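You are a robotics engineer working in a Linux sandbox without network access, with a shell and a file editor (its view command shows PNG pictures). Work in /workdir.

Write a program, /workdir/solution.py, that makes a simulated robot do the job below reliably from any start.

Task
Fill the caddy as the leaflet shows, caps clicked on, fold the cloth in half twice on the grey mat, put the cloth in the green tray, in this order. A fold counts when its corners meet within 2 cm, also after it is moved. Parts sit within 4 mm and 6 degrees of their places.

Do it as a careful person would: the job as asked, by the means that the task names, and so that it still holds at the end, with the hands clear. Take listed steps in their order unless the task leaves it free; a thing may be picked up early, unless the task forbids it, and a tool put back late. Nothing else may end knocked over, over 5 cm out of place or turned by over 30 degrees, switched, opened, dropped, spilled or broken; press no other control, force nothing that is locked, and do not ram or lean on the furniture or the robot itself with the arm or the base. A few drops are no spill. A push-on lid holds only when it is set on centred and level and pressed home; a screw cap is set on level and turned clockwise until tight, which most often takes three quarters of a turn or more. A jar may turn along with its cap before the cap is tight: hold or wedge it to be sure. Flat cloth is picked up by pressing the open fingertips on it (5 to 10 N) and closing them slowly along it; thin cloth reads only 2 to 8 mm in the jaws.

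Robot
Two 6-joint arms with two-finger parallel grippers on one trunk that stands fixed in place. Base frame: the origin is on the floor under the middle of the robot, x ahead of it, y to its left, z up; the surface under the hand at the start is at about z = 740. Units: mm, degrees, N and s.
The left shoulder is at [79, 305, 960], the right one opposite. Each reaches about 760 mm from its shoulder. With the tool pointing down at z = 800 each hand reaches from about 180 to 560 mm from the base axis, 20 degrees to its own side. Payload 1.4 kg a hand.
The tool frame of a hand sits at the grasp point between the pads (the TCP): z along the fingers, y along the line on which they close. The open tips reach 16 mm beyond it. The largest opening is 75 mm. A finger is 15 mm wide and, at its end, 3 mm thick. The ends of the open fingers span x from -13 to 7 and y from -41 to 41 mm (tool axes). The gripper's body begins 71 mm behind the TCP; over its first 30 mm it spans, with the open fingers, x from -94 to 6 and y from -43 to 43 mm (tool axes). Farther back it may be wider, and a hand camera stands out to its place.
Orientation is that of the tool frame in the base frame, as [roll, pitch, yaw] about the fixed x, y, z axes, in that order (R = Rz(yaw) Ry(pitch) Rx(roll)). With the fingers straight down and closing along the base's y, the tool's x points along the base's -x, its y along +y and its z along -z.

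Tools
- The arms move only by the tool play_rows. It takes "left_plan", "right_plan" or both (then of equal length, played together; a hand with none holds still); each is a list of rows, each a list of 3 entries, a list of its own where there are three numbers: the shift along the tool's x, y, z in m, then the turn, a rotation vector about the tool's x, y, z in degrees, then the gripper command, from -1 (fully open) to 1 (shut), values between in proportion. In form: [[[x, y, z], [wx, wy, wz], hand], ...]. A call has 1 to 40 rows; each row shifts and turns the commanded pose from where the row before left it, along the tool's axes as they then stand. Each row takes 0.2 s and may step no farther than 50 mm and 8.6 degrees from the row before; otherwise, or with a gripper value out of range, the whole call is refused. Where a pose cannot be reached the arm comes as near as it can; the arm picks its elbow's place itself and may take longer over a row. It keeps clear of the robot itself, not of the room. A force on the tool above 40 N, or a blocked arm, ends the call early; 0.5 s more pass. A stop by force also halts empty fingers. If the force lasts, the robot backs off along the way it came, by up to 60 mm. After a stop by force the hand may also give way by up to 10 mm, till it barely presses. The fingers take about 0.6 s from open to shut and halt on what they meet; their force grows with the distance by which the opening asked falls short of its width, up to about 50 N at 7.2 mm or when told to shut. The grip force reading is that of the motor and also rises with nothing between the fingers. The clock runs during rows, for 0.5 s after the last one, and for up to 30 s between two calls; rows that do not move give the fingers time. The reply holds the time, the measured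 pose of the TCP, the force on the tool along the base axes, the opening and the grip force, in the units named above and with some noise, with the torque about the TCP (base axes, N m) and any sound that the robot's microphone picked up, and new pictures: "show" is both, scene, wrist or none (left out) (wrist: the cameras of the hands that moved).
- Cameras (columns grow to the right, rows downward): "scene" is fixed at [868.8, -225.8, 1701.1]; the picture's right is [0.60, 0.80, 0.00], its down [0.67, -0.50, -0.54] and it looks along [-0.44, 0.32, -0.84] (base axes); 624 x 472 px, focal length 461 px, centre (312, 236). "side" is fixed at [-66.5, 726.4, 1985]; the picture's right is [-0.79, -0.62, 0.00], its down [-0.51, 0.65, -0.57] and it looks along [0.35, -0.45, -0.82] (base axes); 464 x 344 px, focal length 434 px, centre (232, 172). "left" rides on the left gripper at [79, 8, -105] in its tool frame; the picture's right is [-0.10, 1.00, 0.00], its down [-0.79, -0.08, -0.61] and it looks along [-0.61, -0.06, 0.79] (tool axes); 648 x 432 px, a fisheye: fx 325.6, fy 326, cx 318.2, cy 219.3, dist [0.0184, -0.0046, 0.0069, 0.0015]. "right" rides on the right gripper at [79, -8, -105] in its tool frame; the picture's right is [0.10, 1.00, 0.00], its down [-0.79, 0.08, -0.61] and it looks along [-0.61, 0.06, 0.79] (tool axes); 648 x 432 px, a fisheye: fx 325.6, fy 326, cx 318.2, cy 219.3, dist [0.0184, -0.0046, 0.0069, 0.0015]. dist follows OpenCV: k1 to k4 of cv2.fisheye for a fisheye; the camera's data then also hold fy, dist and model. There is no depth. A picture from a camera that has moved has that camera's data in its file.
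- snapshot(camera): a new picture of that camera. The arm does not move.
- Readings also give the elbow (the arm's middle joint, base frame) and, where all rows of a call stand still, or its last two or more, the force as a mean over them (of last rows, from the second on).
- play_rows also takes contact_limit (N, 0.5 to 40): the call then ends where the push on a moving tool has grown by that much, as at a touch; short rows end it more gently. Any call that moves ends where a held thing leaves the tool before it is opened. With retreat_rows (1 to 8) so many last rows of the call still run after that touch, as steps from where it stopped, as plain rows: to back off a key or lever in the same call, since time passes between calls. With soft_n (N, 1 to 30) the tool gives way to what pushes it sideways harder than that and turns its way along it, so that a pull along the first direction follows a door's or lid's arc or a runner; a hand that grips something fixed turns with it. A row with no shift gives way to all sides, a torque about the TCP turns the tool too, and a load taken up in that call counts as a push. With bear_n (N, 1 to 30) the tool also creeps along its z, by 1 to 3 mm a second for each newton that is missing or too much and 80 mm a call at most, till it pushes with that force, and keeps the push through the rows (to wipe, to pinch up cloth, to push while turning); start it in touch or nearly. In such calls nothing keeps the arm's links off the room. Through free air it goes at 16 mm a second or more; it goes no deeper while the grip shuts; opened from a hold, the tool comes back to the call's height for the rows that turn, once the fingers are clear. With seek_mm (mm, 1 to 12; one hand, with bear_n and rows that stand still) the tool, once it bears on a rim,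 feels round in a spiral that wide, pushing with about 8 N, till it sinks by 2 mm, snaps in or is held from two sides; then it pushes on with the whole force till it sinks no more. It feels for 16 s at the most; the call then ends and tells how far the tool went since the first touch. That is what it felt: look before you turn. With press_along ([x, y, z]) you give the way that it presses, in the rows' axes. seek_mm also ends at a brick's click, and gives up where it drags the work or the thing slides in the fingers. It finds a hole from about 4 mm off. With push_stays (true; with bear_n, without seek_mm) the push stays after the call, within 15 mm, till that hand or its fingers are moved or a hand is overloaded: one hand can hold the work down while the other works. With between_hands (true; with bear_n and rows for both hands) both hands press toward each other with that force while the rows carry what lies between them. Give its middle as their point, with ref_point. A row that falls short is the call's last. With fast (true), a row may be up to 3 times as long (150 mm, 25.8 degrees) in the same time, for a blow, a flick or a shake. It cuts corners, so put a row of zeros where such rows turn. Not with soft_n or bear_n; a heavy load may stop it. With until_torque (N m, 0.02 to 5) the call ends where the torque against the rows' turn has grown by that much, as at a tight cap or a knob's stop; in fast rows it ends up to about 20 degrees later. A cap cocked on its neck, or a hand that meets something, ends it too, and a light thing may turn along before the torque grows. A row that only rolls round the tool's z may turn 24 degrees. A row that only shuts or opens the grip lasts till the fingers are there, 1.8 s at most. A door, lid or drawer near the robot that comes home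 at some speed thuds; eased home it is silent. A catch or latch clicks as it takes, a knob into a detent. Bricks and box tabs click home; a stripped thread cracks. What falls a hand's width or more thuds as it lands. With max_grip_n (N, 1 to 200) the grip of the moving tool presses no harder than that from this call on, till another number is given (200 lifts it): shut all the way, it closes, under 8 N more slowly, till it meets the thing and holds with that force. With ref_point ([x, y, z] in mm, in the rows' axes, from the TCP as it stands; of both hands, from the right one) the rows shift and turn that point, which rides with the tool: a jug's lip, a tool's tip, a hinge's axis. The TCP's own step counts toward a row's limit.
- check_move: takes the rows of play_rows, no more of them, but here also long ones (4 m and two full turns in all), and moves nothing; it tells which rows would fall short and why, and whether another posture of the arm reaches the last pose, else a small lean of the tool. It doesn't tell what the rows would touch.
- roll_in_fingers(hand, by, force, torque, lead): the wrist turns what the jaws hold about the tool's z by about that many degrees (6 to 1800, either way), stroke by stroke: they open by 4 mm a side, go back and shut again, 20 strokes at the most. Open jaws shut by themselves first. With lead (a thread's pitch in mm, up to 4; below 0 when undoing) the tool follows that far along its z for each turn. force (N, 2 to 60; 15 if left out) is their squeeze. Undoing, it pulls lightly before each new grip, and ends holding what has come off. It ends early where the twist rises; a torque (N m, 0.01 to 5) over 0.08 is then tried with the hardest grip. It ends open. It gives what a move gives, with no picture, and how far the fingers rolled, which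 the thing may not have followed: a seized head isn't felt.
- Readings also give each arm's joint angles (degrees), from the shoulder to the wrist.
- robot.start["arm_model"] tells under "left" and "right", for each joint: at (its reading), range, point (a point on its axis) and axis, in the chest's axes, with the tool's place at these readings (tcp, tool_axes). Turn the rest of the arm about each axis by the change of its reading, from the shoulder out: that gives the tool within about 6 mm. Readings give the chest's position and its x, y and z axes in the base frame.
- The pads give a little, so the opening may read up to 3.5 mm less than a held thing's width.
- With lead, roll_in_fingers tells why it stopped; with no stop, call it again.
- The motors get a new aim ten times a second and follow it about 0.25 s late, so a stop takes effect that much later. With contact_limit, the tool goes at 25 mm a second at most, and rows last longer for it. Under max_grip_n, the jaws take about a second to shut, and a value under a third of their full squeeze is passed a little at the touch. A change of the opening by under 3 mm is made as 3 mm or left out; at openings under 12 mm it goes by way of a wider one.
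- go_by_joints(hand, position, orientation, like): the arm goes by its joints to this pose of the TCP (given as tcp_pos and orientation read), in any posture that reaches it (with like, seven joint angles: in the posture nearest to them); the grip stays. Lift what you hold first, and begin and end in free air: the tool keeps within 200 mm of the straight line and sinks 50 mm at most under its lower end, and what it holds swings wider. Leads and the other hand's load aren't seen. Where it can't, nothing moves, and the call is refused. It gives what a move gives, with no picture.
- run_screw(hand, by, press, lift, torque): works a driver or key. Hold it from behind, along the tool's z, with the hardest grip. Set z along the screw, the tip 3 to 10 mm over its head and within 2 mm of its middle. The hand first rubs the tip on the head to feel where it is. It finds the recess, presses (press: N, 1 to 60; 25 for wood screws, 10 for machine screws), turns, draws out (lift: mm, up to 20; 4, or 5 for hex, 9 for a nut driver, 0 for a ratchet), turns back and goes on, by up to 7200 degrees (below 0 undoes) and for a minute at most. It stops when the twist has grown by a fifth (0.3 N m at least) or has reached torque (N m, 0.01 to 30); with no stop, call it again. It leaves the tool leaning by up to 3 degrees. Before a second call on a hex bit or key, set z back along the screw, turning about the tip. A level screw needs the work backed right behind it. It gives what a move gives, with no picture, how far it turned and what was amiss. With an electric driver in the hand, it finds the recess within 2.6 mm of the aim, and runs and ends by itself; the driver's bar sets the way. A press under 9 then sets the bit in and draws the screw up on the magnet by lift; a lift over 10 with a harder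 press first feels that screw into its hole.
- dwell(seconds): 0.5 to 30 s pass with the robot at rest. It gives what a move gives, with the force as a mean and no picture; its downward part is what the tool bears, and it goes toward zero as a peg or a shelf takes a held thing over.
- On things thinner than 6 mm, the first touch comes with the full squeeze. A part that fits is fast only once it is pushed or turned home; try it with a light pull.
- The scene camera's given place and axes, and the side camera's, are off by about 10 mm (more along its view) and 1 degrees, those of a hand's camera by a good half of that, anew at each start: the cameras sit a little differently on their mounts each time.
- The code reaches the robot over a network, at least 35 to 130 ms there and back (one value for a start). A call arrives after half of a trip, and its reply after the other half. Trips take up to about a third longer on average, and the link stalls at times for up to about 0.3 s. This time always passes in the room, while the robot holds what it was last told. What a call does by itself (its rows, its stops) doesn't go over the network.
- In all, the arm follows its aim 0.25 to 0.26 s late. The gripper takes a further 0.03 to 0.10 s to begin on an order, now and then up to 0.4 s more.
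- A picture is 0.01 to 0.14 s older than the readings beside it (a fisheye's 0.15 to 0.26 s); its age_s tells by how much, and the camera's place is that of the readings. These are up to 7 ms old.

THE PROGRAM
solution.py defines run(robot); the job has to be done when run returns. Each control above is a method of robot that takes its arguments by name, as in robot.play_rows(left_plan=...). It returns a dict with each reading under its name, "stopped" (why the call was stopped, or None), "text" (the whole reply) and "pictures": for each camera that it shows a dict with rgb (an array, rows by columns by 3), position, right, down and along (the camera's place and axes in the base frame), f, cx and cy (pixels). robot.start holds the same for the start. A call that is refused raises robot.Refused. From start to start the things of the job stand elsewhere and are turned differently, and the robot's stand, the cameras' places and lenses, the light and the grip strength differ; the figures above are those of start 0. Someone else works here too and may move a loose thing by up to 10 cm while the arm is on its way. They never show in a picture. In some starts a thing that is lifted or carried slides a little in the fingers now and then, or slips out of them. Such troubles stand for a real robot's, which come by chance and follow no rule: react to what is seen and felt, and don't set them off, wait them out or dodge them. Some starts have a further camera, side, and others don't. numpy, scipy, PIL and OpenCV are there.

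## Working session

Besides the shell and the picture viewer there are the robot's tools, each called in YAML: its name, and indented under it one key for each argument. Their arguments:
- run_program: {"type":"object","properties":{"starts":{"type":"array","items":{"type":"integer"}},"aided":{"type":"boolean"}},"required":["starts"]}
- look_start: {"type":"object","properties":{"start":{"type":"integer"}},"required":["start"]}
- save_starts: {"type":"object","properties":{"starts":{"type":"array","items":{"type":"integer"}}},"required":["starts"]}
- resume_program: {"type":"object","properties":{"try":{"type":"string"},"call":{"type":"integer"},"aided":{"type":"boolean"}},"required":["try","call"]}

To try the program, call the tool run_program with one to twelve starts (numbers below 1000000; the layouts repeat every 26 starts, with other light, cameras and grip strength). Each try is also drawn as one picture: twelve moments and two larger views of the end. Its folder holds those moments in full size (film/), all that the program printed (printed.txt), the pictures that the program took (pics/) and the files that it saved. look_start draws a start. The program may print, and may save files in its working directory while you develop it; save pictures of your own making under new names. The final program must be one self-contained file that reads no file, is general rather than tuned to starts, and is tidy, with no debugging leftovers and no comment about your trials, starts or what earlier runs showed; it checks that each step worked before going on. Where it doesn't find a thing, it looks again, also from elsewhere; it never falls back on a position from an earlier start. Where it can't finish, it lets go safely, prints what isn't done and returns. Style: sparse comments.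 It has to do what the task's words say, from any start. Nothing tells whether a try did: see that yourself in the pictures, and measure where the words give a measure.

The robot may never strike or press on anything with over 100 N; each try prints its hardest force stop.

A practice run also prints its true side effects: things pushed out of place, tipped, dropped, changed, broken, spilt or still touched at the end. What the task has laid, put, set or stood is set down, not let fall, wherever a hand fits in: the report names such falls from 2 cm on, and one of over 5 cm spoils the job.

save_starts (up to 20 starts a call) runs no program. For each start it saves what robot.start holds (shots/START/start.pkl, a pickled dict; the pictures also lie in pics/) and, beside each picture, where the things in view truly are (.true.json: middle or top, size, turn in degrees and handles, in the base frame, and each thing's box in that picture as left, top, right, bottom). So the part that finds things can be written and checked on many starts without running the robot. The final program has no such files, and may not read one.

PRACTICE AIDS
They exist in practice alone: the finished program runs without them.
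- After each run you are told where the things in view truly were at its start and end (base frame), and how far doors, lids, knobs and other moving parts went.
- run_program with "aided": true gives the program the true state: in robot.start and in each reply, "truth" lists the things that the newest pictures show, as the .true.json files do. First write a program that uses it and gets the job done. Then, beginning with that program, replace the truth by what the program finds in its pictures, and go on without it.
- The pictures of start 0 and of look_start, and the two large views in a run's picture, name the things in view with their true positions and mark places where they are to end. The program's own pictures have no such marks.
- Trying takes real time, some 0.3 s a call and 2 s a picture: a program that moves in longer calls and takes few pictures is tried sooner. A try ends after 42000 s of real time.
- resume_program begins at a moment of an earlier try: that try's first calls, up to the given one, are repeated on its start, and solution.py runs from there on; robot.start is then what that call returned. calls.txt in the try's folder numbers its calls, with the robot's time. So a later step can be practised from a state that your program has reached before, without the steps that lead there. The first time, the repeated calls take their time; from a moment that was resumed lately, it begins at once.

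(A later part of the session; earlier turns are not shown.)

```bash
cd /workdir && sed -n 62,116p src/a_kin.py; sed -n 18,95p src/c_arm.py; cat t91.py | head -20
```

```text
def chain(side, q):
    """Origins and axes of the six links, and the tool's pose."""
    q = np.asarray(q, float)
    R1 = rot(2, q[..., 0])
    R2 = R1 @ rot(1, q[..., 1])
    R3 = R2 @ rot(1, q[..., 2] - 90)
    R4 = R3 @ rot(1, q[..., 3])
    R5 = R4 @ rot(2, q[..., 4])
    R6 = R5 @ rot(0, q[..., 5])
    p2 = SHOULDER[side] + 20 * R1[..., 0]
    p3 = p2 + 264 * R2[..., 2]
    p4 = p3 + R3 @ np.array([245., 0., 60.])
    p5 = p4 + 74 * R4[..., 0]
    origins = [SHOULDER[side] + 0 * p2, p2, p3, p4, p5, p5]
    return origins, [R1, R2, R3, R4, R5, R6], p5 + R6 @ TCP_IN_FLANGE, R6 @ FLANGE_TO_TOOL


def forward(side, q):
    return chain(side, q)[2:]


def inverse(side, p, R):
    """Joint angles for a tool pose; NaN where the arm is too short."""
    R6 = R @ FLANGE_TO_TOOL.T
    w = p - R6 @ TCP_IN_FLANGE - SHOULDER[side]
    q1 = np.degrees(np.arctan2(w[..., 1], w[..., 0]))
    M = rot(2, -q1) @ R6
    q5 = np.degrees(np.arcsin(np.clip(M[..., 1, 0], -1, 1)))
    s = np.arctan2(-M[..., 2, 0], M[..., 0, 0])
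    q6 = np.degrees(np.arctan2(-M[..., 1, 2], M[..., 1, 1]))
    r = np.hypot(w[..., 0], w[..., 1]) - 20 - 74 * np.cos(s)
    z = w[..., 2] + 74 * np.sin(s)
    d, fore = np.hypot(r, z), np.hypot(245, 60)
    with np.errstate(invalid='ignore'):
        q2 = np.degrees(np.arctan2(r, z) - np.arccos((264 ** 2 + d * d - fore ** 2) / (2 * 264 * d)))
        q3 = 180 - np.degrees(np.arccos((264 ** 2 + fore ** 2 - d * d) / (2 * 264 * fore)) - np.arctan2(60, 245))
    return np.stack([q1, q2, q3, wrap(np.degrees(s) + 90 - q2 - q3), q5, q6], -1)


def slack(q):
    """Degrees left to the nearest joint limit (the stretched elbow counts as one)."""
    room = np.minimum(q - Q_LOW - [0, 0, 20, 0, 0, 0], Q_HIGH - q).min(-1)
    return np.where(np.isnan(room), -99., room)


def joints_of(reply, side):
    a = reply[side + '_joint angles']
    s = -1 if side == 'left' else 1
    return np.array([s * a[0], a[1], a[3], a[4], -s * (a[5] - 90), s * a[6]])


def pose_of(reply, side):
    R = Rotation.from_euler('xyz', reply[side + '_orientation'], degrees=True).as_matrix()
    return np.array(reply[side + '_tcp_pos'], float), R
    """A move that ended early."""


class Slipped(Halted):
    """A thing that has left the fingers."""


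def joint_axes(frames):
    return [frame[..., k] for frame, k in zip(frames, (2, 1, 1, 1, 2, 0))]


def droop(side, q):
    """Degrees by which the links hang off their motors under their own weight."""
    origins, frames, _, _ = chain(side, q)
    centres = [origins[0], (origins[1] + origins[2]) / 2, (origins[2] + origins[3]) / 2 + 20 * frames[2][..., 2],
               (origins[3] + origins[4]) / 2, origins[4] + 20 * frames[4][..., 0], origins[4] + frames[5] @ [80., 0., -10.]]
    torque = np.stack([sum(np.sum(np.cross(centres[k] - origins[j], -.00981 * LINK_MASS[k] * UP) * axis, -1)
                           for k in range(j, 6)) for j, axis in enumerate(joint_axes(frames))], -1)
    return FLEX * torque + BACKLASH * np.tanh(torque / .05)


class Arm:
    """One arm. Its joint angles are those of the motors; its poses are true ones, as far as it is calibrated."""

    def __init__(self, side, reply):
        self.side = side
        self.offsets = np.zeros(6)
        self.mount = Pose(*MOUNT[side])
        self.base = Pose()
        self.lens = Lens(reply['pictures'][side])
        self.lead = np.zeros(6)
        self.grip = -1.
        self.held = self.hold = self.grasp = None
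        self.read(reply)
        self.order = self.q.copy()

    def read(self, reply):
        self.q = inverse(self.side, *pose_of(reply, self.side))
        if not np.all(np.abs(self.q - joints_of(reply, self.side)) < 3):
            self.q = joints_of(reply, self.side)
        self.q[0] -= BACKLASH * self.lead[0]
        self.opening = reply[self.side + '_grip_width']
        self.force = np.array(reply.get(self.side + '_mean force', reply[self.side + '_ft_force']), float)

    def tool(self, q=None):
        q = self.q if q is None else q
        return self.base * Pose(*forward(self.side, q + self.offsets + droop(self.side, q)))

    def joints(self, tool):
        local = (self.base.inv() * tool)[...]
        q = inverse(self.side, local.p, local.R) - self.offsets
        return q - droop(self.side, q - droop(self.side, q))

    def balls(self, q, opening, load=None):
        """Balls that cover the arm from the elbow on, and what it holds."""
        origins, frames, _, _ = chain(self.side, q + self.offsets)
        fore = [origins[2] + frames[2] @ [x, 0., z] for x, z in ((0, 0), (60, 55), (120, 60), (180, 60), (245, 60))]
        centres = self.base.carry(np.stack(fore + [origins[4], origins[4] + 55 * frames[4][..., 2]], -2))
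        radii = np.broadcast_to(np.array([48., 38, 36, 36, 44, 44, 42])[:, None], centres.shape[:-1] + (1,))
        hand = hand_balls(self.side, opening)
        hand = hand if load is None else np.r_[hand, load]
        return np.concatenate([carry_balls(self.tool(q), hand), np.concatenate([centres, radii], -1)], -2)

    def load(self):
        return carry_balls(self.hold, self.held.shape.balls) if self.held else None

    def solids(self):
        """The arm as an obstacle for the other one."""
        balls, half = self.balls(self.q, self.opening)[-8:], self.opening / 2
        balls = np.r_[balls, [[*(balls[1, :3] + SHOULDER[self.side]) / 2, 70]]]
        hand = [box(-97, 9, -47, 47, -103, -69), box(0, 97, -26, 26, -123, -87)]
        hand += [box(x, 7, -half - thick, half + thick, z - 18, z) for x, thick, z in ((-24, 5, 16), (-43, 12, -2), (-62, 19, -20), (-88, 27, -38), (-88, 27, -52))]
        return [Solid(Pose(centre), [0, 0, 0], pad=r) for *centre, r in balls] + [solid.at(self.tool()) for solid in hand]

    def levers(self, point, q=None):
        """Millimetres that a point of the tool moves for a degree of each joint."""
        q = self.q if q is None else q
        return ((self.tool(q + .01 * np.eye(6)) * Pose(point)).p - (self.tool(q) * Pose(point)).p).T / .01
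from off import *
import lib
lib.log=print;lib.K=lambda n,d:d
def tour_views(run,side='left'):
    d=f'/workdir/runs/{run}';L=[(n,r) for n,name,kw,r in load(d+'/log.pkl') if name!='start' and side in r['pictures']]
    f=sorted(glob.glob(f'{d}/pics/*_{side}.png'),key=lambda f:int(f.split('/')[-1].split('_')[0]));f=f[len(f)-len(L):]
    arm=Arm(side,start_of(d));V=[]
    for (n,r),g in zip(L,f):
        arm.read(r);V.append(View(arm,cv2.imread(g)[...,::-1].copy()))
    return arm,V
if __name__=='__main__':
    arm,V=tour_views('158_start59');print(len(V))
    V=V[:18]
    c=Calibration(arm,V)
    try: print(c.solve().p)
    except Stuck as e: print(e, np.median(c.miss), hasattr(c,'mat_miss') and np.sum(np.abs(c.mat_miss)<1))
    print(arm.lens.cast,[v.white() for v in V[:4]])
    im,_=ortho(V,120,950,-650,500,2)
    cv2.imwrite('tmp/a.png',np.vstack([np.hstack([im,np.zeros((im.shape[0],1296-im.shape[1],3),np.uint8)]),np.hstack([V[0].rgb[...,::-1],V[7].rgb[...,::-1]])]))
```

```bash
cd /workdir && grep -n "FLEX\b.*=\|BACKLASH.*=\|LINK_MASS.*=" src/*.py | head -4; cat > t105.py <<'E'
from t91 import *
from scipy.optimize import least_squares
Lens.level=170.
def torque(side,q):
    F,B=lib.FLEX,lib.BACKLASH;lib.FLEX,lib.BACKLASH=1,0;t=droop(side,q);lib.FLEX,lib.BACKLASH=F,B;return t
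import os
runs=[(f'164_start{s}',side) for s in (1025,64,68,49,51,76,73) for side in ('right','left')]
if not os.path.exists('tmp/eyes.pkl'):
    D=[]
    for run,side in runs:
        arm,V=tour_views(run,side);c=Calibration(arm,V[:18]);c.spread[22:]=.15
        try:c.solve()
        except Stuck as e: print(e)
        D.append((run,side,c.angles,c.x.copy(),c.H-np.diag(c.spread**-2),c.spread))
    pickle.dump(D,open('tmp/eyes.pkl','wb'))
for run,side,q,x,H,sp in pickle.load(open('tmp/eyes.pkl','rb')):
    g=-x/sp**2 # gradient of the data term at x
    T=torque(side,q);n=len(q);out=[]
    diag=lambda v:(v[:,:,None]*np.eye(6)).reshape(-1,6)
    models={'none':np.zeros((6*n,1)),'flex':diag(FLEX*T)*1.,'lash':diag(np.tanh(T/.05))*.5,'gain':diag(q-q.mean(0))*.01,'sin':np.c_[diag(np.sin(np.radians(q))),diag(np.cos(np.radians(q)))]*.7,'sin2':np.c_[diag(np.sin(np.radians(2*q))),diag(np.cos(np.radians(2*q)))]*.7}
    for name,M in models.items():
        s=sp.copy();s[22:]=.05
        P=np.diag(s**2);P[22:,22:]+=M@M.T;Pi=np.linalg.inv(P)
        y=np.linalg.solve(H+Pi,H@x-g);cost=(y-x)@H@(y-x)+2*g@(y-x)+y@Pi@y
        out.append('%s %.0f (%.1f %.1f)'%(name,cost,y[2],y[3]))
        if '1025' in run and side=='right': print(name,(M.T@(Pi@y)[22:]).round(1))
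    print(run[9:],side,*out)
E
python3 t105.py
```

```text
src/c_arm.py:1:FLEX = np.array([0., .035, .065, .13, .35, 0.])
src/c_arm.py:2:BACKLASH = .11
src/c_arm.py:5:LINK_MASS = [0., 1.47, .98, .47, .4, .8]
none [0.]
flex [0.  1.1 0.6 0.4 0.1 0. ]
lash [ 0.   2.6  2.2  0.2 -0.1  0.2]
gain [ 0.2 -1.2 -2.3 -1.3  0.1 -0.1]
sin [ 0.1 -0.1 -4.8  0.2 -0.2  0.  -0.6  3.5  1.4  0.7  1.8  0.1]
sin2 [ 0.1  0.2  0.7 -0.1 -0.2  0.  -0.3  1.2  1.8  0.2  0.6 -0.1]
1025 right none 1478 (-4.6 11.1) flex 1442 (-5.0 11.5) lash 1439 (-5.6 11.1) gain 1179 (-2.6 9.8) sin 963 (1.0 8.4) sin2 943 (-1.2 8.8)
1025 left none 121 (-0.4 -1.4) flex 112 (-0.5 -1.3) lash 112 (-0.4 -1.3) gain 101 (-0.6 -1.3) sin 96 (-0.5 -1.0) sin2 97 (-0.5 -1.2)
64 right none 108 (0.5 0.8) flex 104 (0.3 0.9) lash 102 (0.4 0.8) gain 103 (0.4 0.9) sin 98 (0.5 0.8) sin2 96 (0.5 0.9)
64 left none 128 (-0.0 -1.7) flex 112 (0.0 -1.6) lash 119 (-0.0 -1.6) gain 103 (-0.2 -1.5) sin 102 (-0.2 -1.3) sin2 101 (-0.2 -1.5)
68 right none 171 (-0.7 3.0) flex 167 (-0.7 3.0) lash 162 (-0.8 3.0) gain 162 (-0.8 3.1) sin 139 (-0.3 2.7) sin2 138 (-0.5 2.9)
68 left none 118 (0.3 -1.1) flex 110 (0.2 -1.1) lash 118 (0.2 -1.1) gain 104 (0.2 -1.0) sin 99 (0.1 -1.0) sin2 101 (0.2 -1.1)
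49 right none 142 (-0.7 -2.4) flex 125 (-0.6 -2.2) lash 119 (-0.5 -2.3) gain 110 (-0.7 -2.5) sin 101 (-0.3 -2.4) sin2 103 (-0.4 -2.7)
49 left none 146 (-0.0 -1.2) flex 138 (-0.2 -1.1) lash 139 (-0.0 -1.1) gain 111 (-0.3 -1.0) sin 96 (-0.2 -1.2) sin2 94 (-0.2 -1.2)
51 right none 68 (0.4 0.1) flex 61 (0.4 0.2) lash 62 (0.3 0.2) gain 56 (0.3 0.1) sin 54 (0.3 0.3) sin2 54 (0.3 0.2)
51 left none 94 (0.1 -1.5) flex 89 (0.0 -1.5) lash 87 (-0.0 -1.4) gain 88 (0.0 -1.5) sin 81 (0.1 -1.2) sin2 82 (0.1 -1.4)
76 right none 135 (-0.4 -0.9) flex 121 (-0.2 -0.9) lash 112 (-0.5 -1.0) gain 94 (-0.6 -0.6) sin 90 (-0.6 -0.5) sin2 100 (-0.6 -0.6)
76 left none 141 (-0.2 -1.1) flex 130 (-0.3 -0.9) lash 137 (-0.2 -1.0) gain 120 (-0.4 -0.9) sin 114 (-0.4 -0.2) sin2 114 (-0.4 -0.7)
73 right none 629 (-1.5 5.0) flex 599 (-1.8 5.2) lash 594 (-1.6 4.9) gain 451 (-0.9 4.7) sin 242 (1.5 2.3) sin2 254 (-0.2 3.6)
73 left none 137 (-0.3 2.5) flex 124 (-0.4 2.6) lash 129 (-0.4 2.5) gain 124 (-0.6 2.8) sin 116 (-0.2 2.9) sin2 108 (-0.5 2.9)
```

```bash
cd /workdir && cat > t106.py <<'E'
from t91 import *
Lens.level=170.
arm,V=tour_views('164_start1025','right');V=V[:18];c=Calibration(arm,V)
for l in (40,20,10,6,4,3): c.step(l)
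ims=[]
for k in (2,5,6,9,10,11,15,16,17):
    im=V[k].rgb[...,::-1].copy()
    for uv,m,p in zip(c.uv[c.shot==k],c.miss[c.shot==k],c.point[c.shot==k]): cv2.circle(im,tuple(int(x) for x in uv),3,(0,200,0) if m<1 else (0,0,255),1)
    ims.append(cv2.resize(im,(540,360)))
mont(ims,3,'tmp/a.png',1,[str(k) for k in (2,5,6,9,10,11,15,16,17)])
L=load('runs/164_start1025/log.pkl')
print([(n,nm,round(r['clock'],1),r['pictures']['right'].get('age_s')) if 'right' in r['pictures'] else (n,round(r['clock'],1)) for n,nm,kw,r in L if 42<n<56])
E
python3 t106.py; grep -n "def look" -A14 src/g_motion.py
```

```text
100:    def look(self, arm):
101-        reply = self.play({arm: [arm.order]}, show='wrist')
102-        return View(arm, reply['pictures'][arm.side]['rgb'])
103-
104-    def route(self, arm, goal, margin=25.):
105-        """Joint angles to pass on a free way to the goal."""
106-        solids, load = self.obstacles(arm) + self.other(arm).solids(), arm.load()
107-        ends = np.array([arm.q, goal])
108-        tools = arm.tool(ends)
109-        near = gap(solids, arm.balls(ends, arm.opening, load), margin)
110-        if near[1] < -8:
111-            raise Stuck('something is in the way of the arm')
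112-
113-        def clear(q):
114-            way = norm(arm.tool(q).p[:, None] - tools.p)Traceback (most recent call last):
  File "/workdir/t106.py", line 12, in <module>
    print([(n,nm,round(r['clock'],1),r['pictures']['right'].get('age_s')) if 'right' in r['pictures'] else (n,round(r['clock'],1)) for n,nm,kw,r in L if 42<n<56])
                                     ~~~~~~~~~~~~~^^^^^^^^^
TypeError: list indices must be integers or slices, not str
```

View /workdir/tmp/a.png

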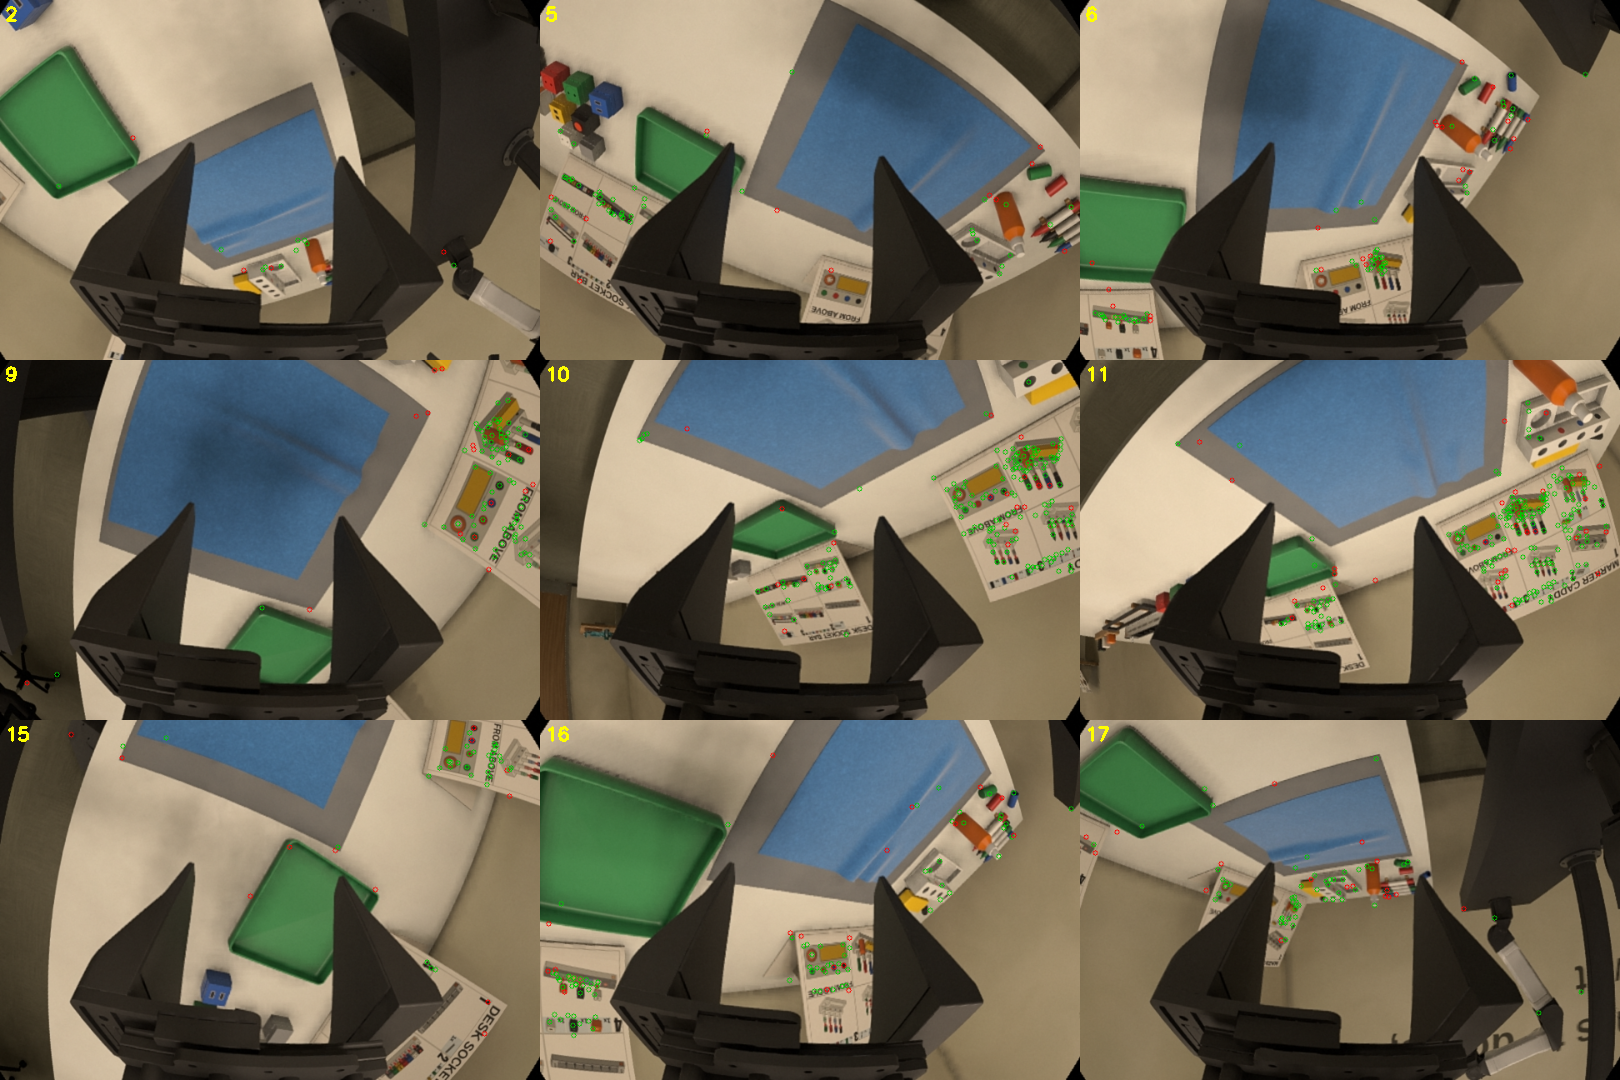

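```bash
cd /workdir && cat > t107.py <<'E'
from t91 import *
for s in (1025,73,64):
  L=load(f'runs/164_start{s}/log.pkl')
  for side in ('left','right'):
    R=[r for n,nm,kw,r in L if nm!='start' and side in r['pictures']][:18]
    d=np.array([inverse(side,*pose_of(r,side))-joints_of(r,side) for r in R])
    print(s,side,d.mean(0),d.std(0),R[0]['chest position'],np.std([r['chest position'] for r in R],0),np.std([r[side+'_joint angles'][2] for r in R]))
    if s==1025 and side=='right':
        for n,nm,kw,r in L:
            if 41<n<80 and nm=='play_rows': print(n,len(kw.get('right_plan') or []),r['clock'],r['right_joint angles'],r['stopped'],r['pictures'])
E
python3 t107.py
```

```text
1025 left [-0.02 -0.01  0.01 -0.01  0.   -0.01] [0.04 0.04 0.07 0.07 0.03 0.04] [0.1, -0.1, 960.2] [0. 0. 0.] 0.0
1025 right [-0.   -0.   -0.01  0.    0.02 -0.01] [0.04 0.04 0.06 0.07 0.04 0.05] [0.1, -0.1, 960.2] [0. 0. 0.] 0.0
42 1 82.5 [-20.1, -3.3, 0.0, 110.4, 54.6, 67.3, -41.5] None ['right']
43 8 84.8 [2.4, -24.4, 0.0, 130.0, 45.7, 85.5, -50.9] None []
44 1 85.6 [2.4, -24.4, 0.0, 130.0, 45.7, 85.5, -50.8] None ['right']
45 7 87.7 [4.1, 11.3, 0.0, 87.4, 79.9, 82.0, -58.7] None []
46 1 88.5 [4.0, 11.3, 0.0, 87.4, 79.8, 82.0, -58.7] None ['right']
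47 8 90.7 [25.9, 37.0, 0.0, 58.8, 80.7, 110.9, -42.4] None []
48 1 91.5 [25.9, 36.9, 0.0, 58.8, 80.6, 110.9, -42.5] None ['right']
49 10 94.2 [56.6, 31.9, 0.0, 79.6, 77.6, 114.5, -7.4] None []
50 1 95.0 [56.5, 32.0, 0.0, 79.6, 77.6, 114.5, -7.4] None ['right']
51 12 98.2 [36.6, 6.6, 0.0, 99.1, 61.8, 104.1, 17.2] None []
52 1 99.0 [36.4, 6.7, 0.0, 99.1, 61.8, 104.1, 17.2] None ['right']
53 8 101.2 [17.3, 19.3, 0.0, 88.5, 62.0, 66.1, 0.6] None []
54 1 102.1 [17.3, 19.2, 0.0, 88.5, 62.0, 66.1, 0.7] None ['right']
55 8 104.3 [26.6, 38.6, 0.0, 58.2, 72.5, 90.5, 30.9] None []
56 1 105.2 [26.6, 38.6, 0.0, 58.2, 72.5, 90.4, 30.9] None ['right']
57 7 107.2 [44.2, 50.3, 0.0, 41.9, 76.5, 112.4, 65.7] None []
58 1 108.0 [44.2, 50.3, 0.0, 42.1, 76.4, 112.5, 65.7] None ['right']
59 12 111.3 [31.8, 47.5, 0.0, 38.5, 79.7, 82.5, 101.7] None []
60 1 112.2 [31.8, 47.5, 0.0, 38.5, 79.7, 82.6, 101.7] None ['right']
61 10 114.8 [58.9, 29.7, 0.0, 70.3, 72.3, 122.7, 109.3] None []
62 1 115.6 [58.9, 29.7, 0.0, 70.3, 72.3, 122.7, 109.3] None ['right']
63 6 117.5 [56.5, 2.0, 0.0, 114.2, 39.6, 115.0, 86.1] None []
64 1 118.3 [56.5, 2.1, 0.0, 114.2, 39.6, 115.0, 86.2] None ['right']
65 10 121.1 [31.5, 3.0, 0.0, 105.7, 57.3, 81.0, 98.6] None []
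66 1 121.9 [31.6, 3.0, 0.0, 105.7, 57.3, 81.0, 98.6] None ['right']
67 11 124.8 [19.2, -11.5, 0.0, 126.6, 39.6, 89.9, 39.5] None []
68 1 125.6 [19.3, -11.5, 0.0, 126.6, 39.6, 89.9, 39.5] None ['right']
69 10 128.2 [-9.0, 3.6, 0.0, 110.7, 61.2, 61.6, 42.3] None []
70 1 129.1 [-9.0, 3.6, 0.0, 110.8, 61.2, 61.6, 42.4] None ['right']
71 9 131.5 [-5.8, 30.2, 0.0, 59.3, 80.8, 69.3, 62.8] None []
72 1 132.3 [-5.7, 30.2, 0.0, 59.3, 80.8, 69.2, 62.8] None ['right']
73 18 136.6 [1.9, 49.1, 0.0, 45.1, 77.6, 64.0, -26.6] None []
74 1 137.4 [1.8, 49.1, 0.0, 45.1, 77.6, 64.0, -26.6] None ['right']
75 14 140.9 [-31.0, -6.3, 0.0, 110.9, 79.8, 55.2, -99.8] None []
76 1 141.8 [-31.0, -6.3, 0.0, 110.9, 79.8, 55.2, -99.7] None ['right']
77 20 171.3 [-24.2, -28.0, 0.0, 98.0, 85.0, 90.5, 0.7] None []
79 0 176.4 [-24.3, -28.1, 0.0, 98.0, 85.0, 90.4, 0.6] None []
73 left [-0.02  0.01  0.01 -0.01  0.01 -0.01] [0.04 0.05 0.08 0.06 0.05 0.06] [0.2, 0.0, 960.1] [0. 0. 0.] 0.0
73 right [ 0.   -0.03  0.04 -0.02  0.01 -0.01] [0.02 0.06 0.11 0.08 0.04 0.04] [0.2, 0.0, 960.1] [0. 0. 0.] 0.0
64 left [-0.    0.02 -0.03  0.02  0.    0.  ] [0.04 0.05 0.06 0.06 0.04 0.05] [0.1, -0.1, 960.0] [0. 0. 0.] 0.0
64 right [-0.    0.   -0.01  0.02  0.02 -0.  ] [0.04 0.03 0.06 0.06 0.05 0.05] [0.1, -0.1, 960.0] [0. 0. 0.] 0.0
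```

```bash
cd /workdir && cat > t108.py <<'E'
from t91 import *
for run,side,q,x,H,sp in pickle.load(open('tmp/eyes.pkl','rb')):
    g=-x/sp**2;n=len(q);out=[]
    diag=lambda v:(v[:,:,None]*np.eye(6)).reshape(-1,6)
    O,F,p,R=chain(side,q+x[:6]);A=joint_axes(F)
    J=np.stack([np.c_[np.cross(a,p-o),a] for a,o in zip(A,O)],-1)*np.pi/180
    tw=lambda t:np.linalg.solve(J,t[...,None]).ravel()
    lens=np.array([tw(np.c_[f[...,k],0*p]) for f in F for k in range(3)]).T*2
    tilt=np.array([tw(np.c_[np.cross(f[...,k],p-o),f[...,k]]*np.pi/180) for f,o in zip(F,O) for k in range(3)]).T*.5
    h=lambda m:np.c_[diag(np.sin(np.radians(m*q))),diag(np.cos(np.radians(m*q)))]
    dq=np.sign(np.diff(q,axis=0,prepend=q[:1]))
    models={'none':np.zeros((6*n,1)),'len':lens,'tilt':tilt,'dir':diag(dq)*.3,'h1big':h(1)*3,'h12':np.c_[h(1),h(2)],'h3':h(3)*.5,'gain5':diag(q-q.mean(0))*.05}
    def sol(M,s0=.05):
        s=sp.copy();s[22:]=s0
        P=np.diag(s**2);P[22:,22:]+=M@M.T;Pi=np.linalg.inv(P)
        y=np.linalg.solve(H+Pi,H@x-g);return y,Pi,(y-x)@H@(y-x)+2*g@(y-x)+y@Pi@y
    for name,M in models.items():
        y,Pi,cost=sol(M)
        out.append('%s %.0f (%.1f %.1f)'%(name,cost,y[2],y[3]))
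        if ('1025' in run or '73' in run) and side=='right' and name in('len','tilt','dir'): print(name,(M.T@(Pi@y)[22:]).round(1))
    print(run[9:],side,*out)
    if ('1025' in run or '73' in run) and side=='right':
        print(' free view',[round(sol(diag(np.outer(np.arange(n)==k,np.ones(6)))*3)[2]) for k in range(n)])
        print(' step',[round(sol(diag(np.outer(np.arange(n)>=k,np.ones(6)))*3)[2]) for k in range(n)])
E
python3 t108.py
```

```text
len [ 0.  -0.3 -1.2  0.1 -0.3 -4.8 -0.3 -0.3  0.6 -5.  -0.3 -0.7 -0.7 -0.5 -0.7 -0.7  1.4  0.3]
tilt [ 0.4  1.9 -0.   0.3  1.7  0.4 -0.5  1.3  0.2 -0.3  2.9  0.9  0.2 -0.5 -0.7  0.2  0.3  0.4]
dir [-0.5 -0.5 -1.2 -0.8  0.  -0. ]
1025 right none 1478 (-4.6 11.1) len 1027 (-1.2 6.9) tilt 1340 (-5.2 9.9) dir 1246 (-4.4 11.2) h1big 916 (1.8 7.7) h12 747 (-2.4 7.4) h3 955 (-2.6 9.5) gain5 1171 (-2.6 9.7)
 free view [1455, 1429, 1388, 1454, 1468, 1408, 1444, 1432, 1432, 1259, 1285, 1305, 1453, 1430, 1456, 1403, 756, 1468]
 step [1379, 1447, 1388, 1290, 1280, 1328, 1235, 1125, 1140, 1124, 1182, 1088, 1306, 1249, 1227, 1105, 1082, 1468]
1025 left none 121 (-0.4 -1.4) len 109 (-0.6 -1.2) tilt 108 (-0.3 -1.4) dir 63 (-0.5 -1.3) h1big 96 (-0.5 -0.8) h12 89 (-0.5 -1.1) h3 94 (-0.5 -1.3) gain5 101 (-0.6 -1.3)
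64 right none 108 (0.5 0.8) len 105 (0.5 0.8) tilt 98 (0.5 0.8) dir 49 (0.4 0.9) h1big 97 (0.6 0.8) h12 94 (0.6 0.8) h3 97 (0.5 0.9) gain5 103 (0.4 0.9)
64 left none 128 (-0.0 -1.7) len 110 (-0.2 -1.4) tilt 115 (-0.0 -1.6) dir 78 (-0.1 -1.7) h1big 101 (-0.2 -1.2) h12 93 (-0.1 -1.2) h3 98 (-0.2 -1.5) gain5 103 (-0.2 -1.5)
68 right none 171 (-0.7 3.0) len 161 (-0.7 3.0) tilt 156 (-0.8 2.8) dir 84 (-0.8 3.0) h1big 136 (-0.1 2.5) h12 118 (-0.5 2.5) h3 135 (-0.6 2.9) gain5 162 (-0.8 3.1)
68 left none 118 (0.3 -1.1) len 101 (0.2 -0.9) tilt 105 (0.2 -1.1) dir 74 (0.2 -1.1) h1big 98 (0.1 -1.0) h12 94 (0.1 -0.9) h3 105 (0.2 -1.1) gain5 104 (0.2 -1.0)
49 right none 142 (-0.7 -2.4) len 133 (-1.0 -2.3) tilt 126 (-0.4 -2.0) dir 87 (-0.8 -2.4) h1big 99 (-0.3 -2.3) h12 93 (-0.3 -2.3) h3 107 (-0.4 -2.7) gain5 110 (-0.7 -2.5)
49 left none 146 (-0.0 -1.2) len 120 (-0.3 -1.1) tilt 109 (0.1 -1.2) dir 83 (-0.1 -1.2) h1big 95 (-0.2 -1.2) h12 91 (-0.2 -1.0) h3 116 (-0.2 -1.2) gain5 111 (-0.3 -1.0)
51 right none 68 (0.4 0.1) len 63 (0.3 0.2) tilt 56 (0.4 0.0) dir 40 (0.3 0.2) h1big 54 (0.2 0.4) h12 50 (0.4 0.2) h3 54 (0.3 0.2) gain5 56 (0.3 0.1)
51 left none 94 (0.1 -1.5) len 87 (-0.0 -1.4) tilt 87 (0.1 -1.4) dir 46 (0.0 -1.5) h1big 81 (0.0 -0.8) h12 77 (0.0 -1.2) h3 86 (0.1 -1.5) gain5 87 (0.0 -1.5)
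76 right none 135 (-0.4 -0.9) len 110 (-0.5 -0.7) tilt 117 (-0.7 -0.9) dir 71 (-0.5 -0.9) h1big 90 (-0.6 -0.4) h12 83 (-0.7 -0.5) h3 102 (-0.5 -0.7) gain5 94 (-0.6 -0.6)
76 left none 141 (-0.2 -1.1) len 115 (-0.4 -0.8) tilt 134 (-0.2 -1.2) dir 75 (-0.3 -0.9) h1big 112 (-0.5 0.2) h12 106 (-0.2 -0.4) h3 118 (-0.3 -0.9) gain5 119 (-0.4 -0.9)
len [ 0.1 -0.  -0.8  0.2 -0.  -2.1 -0.7 -0.   0.3 -2.6 -0.  -0.8 -0.5 -0.1 -0.8 -0.5 -1.3  0.1]
tilt [-0.2  0.2  0.  -0.   0.   0.2 -0.1 -0.1  0.2  0.   0.4 -1.   0.2  0.  -0.5  0.2  0.   0.4]
dir [-0.3 -0.2 -0.4 -0.8 -0.1  0. ]
73 right none 629 (-1.5 5.0) len 354 (-1.6 4.3) tilt 613 (-1.5 4.8) dir 351 (-1.6 5.0) h1big 210 (1.7 1.0) h12 187 (0.5 3.2) h3 353 (-0.8 4.2) gain5 448 (-0.9 4.7)
 free view [625, 613, 621, 614, 624, 609, 591, 597, 566, 472, 471, 562, 607, 559, 594, 583, 619, 623]
 step [623, 624, 612, 610, 611, 597, 567, 578, 573, 547, 612, 606, 620, 620, 592, 615, 618, 623]
73 left none 137 (-0.3 2.5) len 114 (-0.4 2.6) tilt 99 (-0.3 2.3) dir 82 (-0.4 2.6) h1big 115 (-0.2 3.0) h12 104 (-0.5 2.5) h3 108 (-0.6 2.8) gain5 124 (-0.6 2.8)
```

```bash
cd /workdir && cat > t109.py <<'E'
from t91 import *
Lens.level=170.
for run in ('164_start1025','164_start73'):
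    arm,V=tour_views(run,'right');c=Calibration(arm,V[:18]);c.spread[22:]=.15
    mat=c.solve()
    for it in range(14):
        c.spread[22:]=np.hypot(.07,.6*c.x[22:])
        c.step(3,mat,3)
    print(c.x[:22].round(1),np.median(c.miss));print(np.c_[np.arange(18),c.angles.round(),(c.x[22:].reshape(-1,6)*100).round(),np.bincount(c.shot),np.bincount(c.shot,c.miss>1.5)].astype(int))
E
python3 t109.py; sed -n 1,40p src/d_view.py
```

```text
[-0.   0.4 -3.7 10.2  1.6  0.4 -2.9 -1.6  3.5  0.2 -0.3  0.1  0.6  0.4 -0.1  0.4 40.7 23.   6.7  0.5 -1.  -0.4] 0.19411979878810015
[[   0  -20   -3  110   55   23  -42   -3    1   -4   -6   -4   18  102   18]
 [   1    2  -24  130   46    5  -51  -12    3   -1   -8   -1    4  157   22]
 [   2    4   11   87   80    8  -59   -9   -1   -6  -43    3   10   14    2]
 [   3   26   37   59   81  -21  -42    6    0    4   16    5   34   75   10]
 [   4   57   32   80   78  -24   -7   -4    1    6    5   -6   -7   72   12]
 [   5   36    7   99   62  -14   17   10    7   -3  -22    6  -16   64   12]
 [   6   17   19   89   62   24    1    2   -8  -12   -2    2    1   79   21]
 [   7   27   39   58   73    0   31   -1  -16   40    5    4   33  112   14]
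 [   8   44   50   42   77  -22   66   11    9    3   32    4   29  164   15]
 [   9   32   47   39   80    7  102   28    2   22   66    3   73  112   15]
 [  10   59   30   70   72  -33  109  -18   26  -33   -2  -13  -33  230   21]
 [  11   56    2  114   39  -25   86    5  -69   57    7   -2  -23  248   30]
 [  12   32    3  106   57    9   99   -7    1   -7   -3   -6  -19   42    4]
 [  13   19  -12  127   40    0   39    2  -34   16    1   13    0  199   14]
 [  14   -9    4  111   61   28   42    1   -9   -8   -5    7   -4  181   24]
 [  15   -6   30   59   81   21   63  -54    0    2   22   -4   -1   58   12]
 [  16    2   49   45   78   26  -27  -47 -382  725 -275  -19   31  107   12]
 [  17  -31   -6  111   80   35 -100    6    2    1   -1   -6   -6   77   13]]
[ 0.   0.4 -0.7  4.1 -2.8  1.2 -4.9 -5.6  0.2 -0.1  0.4  0.2  0.5  0.3 -0.4  0.3 -1.8 24.6 13.  -0.1 -1.2  0.8] 0.2350073617656711
[[  0 -18 -10 123  47  33 -23  -8   0   0  -2   2   4 105  12]
 [  1  -3 -19 132  30   3 -47  -2  -2   6  -3  -9  -1 312  41]
 [  2  19 -22 126  57 -14 -22  -9   3  -2   0  -3   1 228  26]
 [  3  13   8 107  44  15  -2   6  -6  -3   8   0  -4 171  33]
 [  4  41   6 109  42 -23  12  -6   0   1   5  -3  -3 277  47]
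 [  5  36 -18 132  37  -3  68   9  -7   6   1   3  -5 175  23]
 [  6  10  15  96  41  -1  70  16  -1  -3  -3   9   1  79  21]
 [  7 -15  13 102  59  23  46  17  -2  -4  -3   7  12  51   7]
 [  8  11  37  68  81  12  29 -13   1 -17  -4   5   7  71  10]
 [  9  -2  57  33  77  19  54   3   7   5 119 -19  -2  40  13]
 [ 10  19  56  33  74  -6  88   8   3  40  79   4  59  44  10]
 [ 11  41   4  81  79  -7  63  -8   2  -4  -6  -4  -1 158  21]
 [ 12  66  13  95  62 -39  98  -4  -3   2  11  -8  -3 219  21]
 [ 13  19   3  85  79 -14 -37  17   7  -3 -14  -5   0 212  40]
 [ 14  21  50  46  79 -30 -46 -11  -1   5  43   9   5 144  32]
 [ 15  -3  49  43  76  21 -53  -6  -3  32  32  -3 -16  93  20]
 [ 16 -15   7  93  69  13 -83   5  -4  -4   2  11  -1  88  19]
 [ 17 -47  -3 112  76  41 -73   4   6  -1  -3  -1   1 181  25]]
class Lens:
    """A hand's fisheye camera."""

    def __init__(self, picture):
        self.K = np.array([picture['f'], picture['fy'], picture['cx'], picture['cy']], float)
        self.dist = np.r_[np.array(picture['dist'], float)[::-1], 1.]
        self.size = picture['rgb'].shape[:2]
        self.cast, self.level = np.ones(3, np.float32), 170.

    def pixels(self, X):
        r = np.maximum(np.hypot(X[..., 0], X[..., 1]), 1e-9)
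        angle = np.minimum(np.arctan2(r, X[..., 2]), 1.6)
        return self.K[2:] + self.K[:2] * X[..., :2] * (angle * np.polyval(self.dist, angle ** 2) / r)[..., None]

    def rays(self, uv):
        xy = (uv - self.K[2:]) / self.K[:2]
        angle = bent = np.maximum(norm(xy), 1e-9)
        for _ in range(6):
            angle = bent / np.polyval(self.dist, angle ** 2)
        return np.concatenate([xy * (np.sin(angle) / bent)[..., None], np.cos(angle)[..., None]], -1)


def sample(image, uv):
    flat_ = uv.reshape(-1, 2).astype(np.float32)
    padded = np.r_[flat_, np.zeros((-len(flat_) % 512 + 512, 2), np.float32)].reshape(-1, 512, 2)
    values = cv2.remap(image, padded, None, cv2.INTER_LINEAR)
    return values.reshape((-1,) + image.shape[2:])[:len(flat_)].reshape(uv.shape[:-1] + image.shape[2:])


class View:
    """A picture from a hand's camera, with the arm's state when it was taken."""

    def __init__(self, arm, rgb):
        self.arm, self.lens, self.rgb = arm, arm.lens, rgb
        self.q, self.opening = arm.q.copy(), arm.opening
        self.update()

    def update(self):
        self.tool = self.arm.tool(self.q)
        self.pose = self.tool * self.arm.mount
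```

```bash
cd /workdir && cat > t109.py <<'E'
from t91 import *
from scipy.optimize import least_squares
Lens.level=170.
for run in ('164_start1025','164_start73'):
    T={t['name']:t for t in load(f'runs/{run}/log.pkl')[0][3]['truth']};m=T['grey mat'];print(m['top'],m.get('yaw'),m.get('size'))
    arm,V=tour_views(run,'right');c=Calibration(arm,V[:18]);c.spread[22:]=.15
    mat=c.solve(flat(*m['top'][:2],MAT,0))
    c.spread[22:]=3
    for it in range(8): c.step(3,mat,3)
    E=c.cameras(c.x);x0=c.x.copy()
    def res(p):
        x=np.zeros(len(c.x));x[:22]=p;x[12:16]=x0[12:16];e=c.cameras(x)
        return np.r_[np.c_[E.p-e.p,turn_of(E.R@e.inv().R)*5].ravel(),p/c.spread[:22]]
    r=least_squares(res,x0[:22],loss='cauchy');print(r.x.round(1),np.median(c.miss),(arm.base*Pose(SHOULDER['right'])).p,turn_of(arm.base.R))
    print(np.c_[np.arange(18),E.p.round(),r.fun[:108].reshape(-1,6).round()].astype(int))
E
python3 t109.py
```

```text
[484.0, -5.0, 742.0] -90.0 [380.0, 380.0]
[-0.   0.6 -1.1  7.5  1.6  0.5 -3.4 -1.   3.7  0.2 -0.2  0.1  0.   0.  -0.   0.  40.4 21.9 18.3  0.5 -1.1 -0.5] 0.18795204824801143 [  86.37 -305.1   951.32] [ 0.5  -1.15 -0.47]
[[   0  261 -425 1022    0    1    0    0    0   -1]
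 [   1  241 -390 1022    0    0   -1    0    0   -1]
 [   2  345 -384 1088    2    0    1    0   -1    0]
 [   3  431 -252 1099   -4    0    0    0    0   -1]
 [   4  269 -112 1055    0    0   -1    0   -1    1]
 [   5  240 -174 1056    1    1    1    0    0    1]
 [   6  316 -212 1047    0    1    1    1   -1    0]
 [   7  361 -106 1048   -4    0    0    0    1   -2]
 [   8  338   45  997   -4    0    0   -1    1   -1]
 [   9  427   57 1091   -9    0   -3   -2    3   -2]
 [  10  260  103 1011    0    0    0   -1    0    1]
 [  11  191    3  987   -2   -1    0    0    0    1]
 [  12  285  -35 1084    0    0    1    1    0    1]
 [  13  220 -182 1004    0    1    0    1   -1    1]
 [  14  288 -240 1084    0    1    0    0   -2    0]
 [  15  435 -226 1149   -2   -2    1    0    2   -2]
 [  16  440 -322 1007  -14   -3   -1   -1    4   -4]
 [  17  256 -475 1016    1    0    0    0    1    1]]
[484.0, -55.0, 742.0] -90.0 [380.0, 380.0]
[ 0.   0.3 -0.2  3.7 -2.8  1.2 -4.9 -6.  -0.2 -0.1  0.5  0.1 -0.  -0.  -0.   0.  -1.  25.1 14.5 -0.1 -1.1  0.8] 0.2269826633177312 [  74.98 -297.91  956.48] [-0.13 -1.11  0.79]
[[   0  225 -364  997    0    0    0    0    0    0]
 [   1  265 -398 1010    0    0   -1    0   -1    0]
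 [   2  192 -328 1059    0    0    0    0    0   -1]
 [   3  300 -242 1007    0    1    1    0    0    0]
 [   4  251 -156 1003    0    0    0    0    0    0]
 [   5  175 -100 1007    0    0    0    0    0    1]
 [   6  401 -128 1030    0    1    1    1    0    1]
 [   7  332 -264 1058    0    1    0    0   -1    0]
 [   8  360 -179 1057    1    0    0    0   -1   -1]
 [   9  493 -203 1042   -8    0   -3   -1    2    0]
 [  10  505  -30 1017   -6   -2   -3    0    3   -1]
 [  11  198  -64 1137    0    0    0    0    0    0]
 [  12  168   49  993    0   -1    0    0    0    0]
 [  13  299 -311 1169    0    1    0    0    0    1]
 [  14  481 -254 1084   -4   -2   -1    0    0    0]
 [  15  496 -390 1013   -4    0   -2    0    2    0]
 [  16  357 -482 1080    1    0    1    0    0    1]
 [  17  176 -482 1008    1    0    0    0    0    0]]
```

```bash
cd /workdir && python3 - <<'E'
s=open('t108.py').read()
a=s.index("    models={");b=s.index("    def sol")
s=s[:a]+"    D=diag(dq)*.1;models={'dir':D,'len':np.c_[lens*8,D],'tilt':np.c_[tilt*8,D],'both':np.c_[lens*8,tilt*8,D],'h':np.c_[h(1)*3,h(2),h(3)*.5,D]}\n"+s[b:]
s=s[:s.index("    if ('1025' in run or '73' in run) and side=='right':\n        print(' free")].replace("in('len','tilt','dir')","in('len','both')")
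exec(s)
E
```

```text
len [ 0.3 -0.1 -5.1 -0.3 -0.1 -0.6 -0.3 -0.1  0.7 -0.7 -0.1 -0.1 -0.2 -0.  -0.1 -0.2  0.9  0.3 -1.8 -0.  -0.9 -1.2  0.1  0.1]
both [ 0.3  0.  -5.  -0.2  0.  -0.6 -0.3  0.   0.5 -0.6  0.  -0.1 -0.2 -0.1 -0.1 -0.2  1.   0.1  0.2  0.3 -0.   0.1 -0.1  0.   0.   0.1 -0.1 -0.1  0.7 -0.2  0.  -0.1 -0.2
  0.  -0.1 -0.2 -2.1  0.1 -1.1 -1.4  0.1  0.6]
1025 right dir 1264 (-4.4 11.2) len 742 (0.8 4.1) tilt 1058 (-2.7 2.3) both 612 (-0.4 2.8) h 587 (-3.5 3.9)
1025 left dir 64 (-0.5 -1.3) len 49 (-0.6 -0.6) tilt 50 (-0.6 -0.7) both 35 (-0.3 -0.3) h 35 (-0.2 -0.7)
64 right dir 50 (0.4 0.9) len 45 (0.5 0.5) tilt 35 (0.1 0.1) both 32 (0.1 0.1) h 32 (0.5 0.4)
64 left dir 79 (-0.1 -1.7) len 64 (-0.5 -0.6) tilt 68 (-0.4 -0.5) both 56 (-0.0 -0.1) h 60 (0.0 -0.5)
68 right dir 86 (-0.8 3.0) len 74 (0.7 1.2) tilt 56 (0.1 0.9) both 53 (0.6 0.9) h 53 (0.1 1.4)
68 left dir 75 (0.2 -1.1) len 54 (-0.1 -0.3) tilt 60 (-0.7 -0.7) both 43 (-0.6 -0.6) h 44 (0.1 -0.3)
49 right dir 88 (-0.8 -2.4) len 73 (-1.2 -1.3) tilt 71 (-0.6 -0.8) both 62 (-0.6 -0.6) h 50 (-0.1 -1.3)
49 left dir 84 (-0.1 -1.2) len 61 (-0.5 -0.7) tilt 71 (-0.1 -0.6) both 50 (-0.3 -0.5) h 45 (-0.3 -0.8)
51 right dir 41 (0.3 0.2) len 31 (0.1 0.2) tilt 31 (0.2 0.3) both 21 (0.3 0.4) h 29 (0.5 0.4)
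51 left dir 47 (0.0 -1.5) len 34 (-0.7 -0.7) tilt 41 (0.2 -0.1) both 31 (0.0 0.1) h 29 (0.1 -0.5)
76 right dir 73 (-0.5 -0.9) len 54 (-0.2 -0.5) tilt 55 (-0.9 -1.1) both 45 (-0.9 -1.1) h 38 (-0.5 -0.4)
76 left dir 76 (-0.3 -0.9) len 48 (-0.4 -0.5) tilt 66 (-0.4 -0.6) both 42 (-0.1 -0.1) h 44 (-0.1 0.1)
len [ 0.1 -0.  -3.1  0.  -0.  -0.1 -0.2 -0.   0.6 -0.2 -0.  -0.1 -0.1  0.  -0.1 -0.1 -0.7  0.2 -0.9 -0.4 -0.7 -1.8 -0.2 -0.2]
both [ 0.1  0.  -3.  -0.   0.  -0.1 -0.1  0.   0.4 -0.2  0.  -0.1 -0.1 -0.  -0.1 -0.1 -0.8  0.1 -0.1  0.3  0.1  0.   0.   0.  -0.   0.1  0.   0.   0.5 -0.3  0.2 -0.  -0.3
  0.2  0.   0.1 -1.  -0.3 -0.7 -1.8 -0.2 -0.1]
73 right dir 359 (-1.6 5.0) len 191 (0.4 2.4) tilt 304 (-0.9 2.0) both 159 (-0.6 1.2) h 116 (1.4 1.6)
73 left dir 83 (-0.4 2.6) len 68 (0.7 1.3) tilt 56 (-0.4 0.3) both 51 (-0.2 0.2) h 45 (-0.3 1.6)
```

```bash
cd /workdir && cat > t109.py <<'E'
from t91 import *
from scipy.optimize import least_squares
Lens.level=170.
D=[]
for run,side in (('164_start1025','right'),('164_start68','right'),('164_start49','right'),('164_start73','right'),('164_start64','right')):
    T={t['name']:t for t in load(f'runs/{run}/log.pkl')[0][3]['truth']};m=T['grey mat']
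    arm,V=tour_views(run,side);c=Calibration(arm,V[:50]);c.spread[22:]=.15
    try: c.solve(flat(*m['top'][:2],MAT,0))
    except Stuck: pass
    mat=flat(*m['top'][:2],MAT,0)
    c.spread[22:]=3
    for it in range(8): c.step(3,mat,5 if it<3 else 3)
    E=c.cameras(c.x);x0=c.x.copy()
    def res(p):
        x=np.zeros(len(c.x));x[:22]=p;x[12:16]=x0[12:16];e=c.cameras(x)
        return np.r_[np.c_[E.p-e.p,turn_of(E.R@e.inv().R)*5].ravel(),p/c.spread[:22]]
    r=least_squares(res,x0[:22],loss='cauchy');print(run,len(V),r.x[:12].round(1),(arm.base*Pose(SHOULDER['right'])).p,turn_of(arm.base.R))
    n=len(c.angles);A=np.c_[np.arange(n),c.angles.round(),r.fun[:6*n].reshape(-1,6).round(),np.bincount(c.shot,c.miss<1,n)].astype(int)
    D.append((run,side,c.angles,E.p,E.R,A[:,-1],r.x))
    A=A[A[:,-1]>12];print(A[np.argsort(A[:,3])][:14 if '1025' in run else 4])
pickle.dump(D,open('tmp/eyes2.pkl','wb'))
E
python3 t109.py
```

```text
164_start1025 35 [-0.   0.8 -0.3  6.4  1.5  0.3 -3.5 -1.1  4.3  0.2 -0.2  0. ] [  85.27 -304.38  957.12] [ 0.57 -1.14 -0.62]
[[  9  32  47  39  80   7 102 -10   0  -3  -2   3  -2 100]
 [  8  44  50  42  77 -22  66  -6   0   0  -1   2  -1 167]
 [ 16   2  49  45  78  26 -27 -15  -2   0  -1   4  -4  96]
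 [  7  27  39  58  73   0  31  -5   0   0   0   1  -2 118]
 [  3  26  37  59  81 -21 -42  -4   0   0   0   0  -1  72]
 [ 15  -6  30  59  81  21  63  -3  -1   1   0   2  -2  49]
 [ 30  -2  48  63  46 -25  43  -9   2   0  -1   3  -3  59]
 [ 19  34  26  68  79  -1 -62  -1   2   1   0  -1   1 133]
 [ 10  59  30  70  72 -33 109  -1   0   0   0   0   1 220]
 [  4  57  32  80  78 -24  -7   0   0  -1   0  -1   1  61]
 [ 28  -9  44  82  24   3 110  -4   1  -1  -1   0  -4  77]
 [  6  17  19  89  62  24   1   0   1   1   1   0   0  60]
 [  5  36   7  99  62 -14  17   0   1   0   1   0   1  61]
 [ 29  29  34 102  26 -26  64   1   0   1   0  -1   0  25]]
164_start68 44 [-0.   0.3 -0.5  2.8 -3.9 -0.5  4.8 -3.4 -1.5  0.3 -0.7  0. ] [  70.84 -296.14  956.8 ] [-0.03 -0.71  1.05]
[[  30   36   72   31   77    4   86    1   -9    0    0    3   -5   13]
 [  40   -8   73   31   63  -13 -112   -9   -9   -1   -2    1   -6   39]
 [  41   -6   72   32   63  -11 -105   -8  -11   -1    0    2   -4   43]
 [  19   20   41   44   83   46 -105   -1    0    0    0    0   -1   73]]
164_start49 47 [ 0.  -0.2 -0.6 -2.6 -0.1 -0.4 -3.7  0.8  4.4 -0.1 -0.1 -0. ] [  47.19 -299.81  961.98] [-0.17 -0.38  0.02]
[[  44   -8   76   26   70  -18 -110   -1   -1   -6   -1    6   -4   18]
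 [  40   -6   73   35   64  -20 -111   -2    0   -6   -6    6   -1   18]
 [  19   35   62   40   36   11  103   -1    0   -2    0   -1    1  169]
 [  43   -8   68   41   61  -16 -113   -2    2   -6    2    4   -2   19]]
164_start73 18 [ 0.   0.3 -0.2  3.7 -2.8  1.2 -4.9 -6.  -0.2 -0.1  0.5  0.1] [  74.98 -297.91  956.48] [-0.13 -1.11  0.79]
[[ 10  19  56  33  74  -6  88  -6  -2  -3   0   3  -1  32]
 [  9  -2  57  33  77  19  54  -8   0  -3  -1   2   0  27]
 [ 15  -3  49  43  76  21 -53  -4   0  -2   0   2   0  68]
 [ 14  21  50  46  79 -30 -46  -4  -2  -1   0   0   0 110]]
164_start64 33 [-0.   0.1  0.4  1.  -1.3 -3.4 -4.1  0.   2.9  0.4  0.  -0.1] [  67.35 -296.74  957.7 ] [-0.08 -1.37  0.35]
[[  7  24  54  35  71  -6 -39  -1   1   0   0   0   1 104]
 [  8   0  44  43  75  24 -51   0   0  -1   0   0   1 182]
 [ 19  36  40  45  82  10 -45   0   0   0   1   0   1 153]
 [ 14  57  29  55  77  -9 108  -1   0   1   0   0   1 209]]
```

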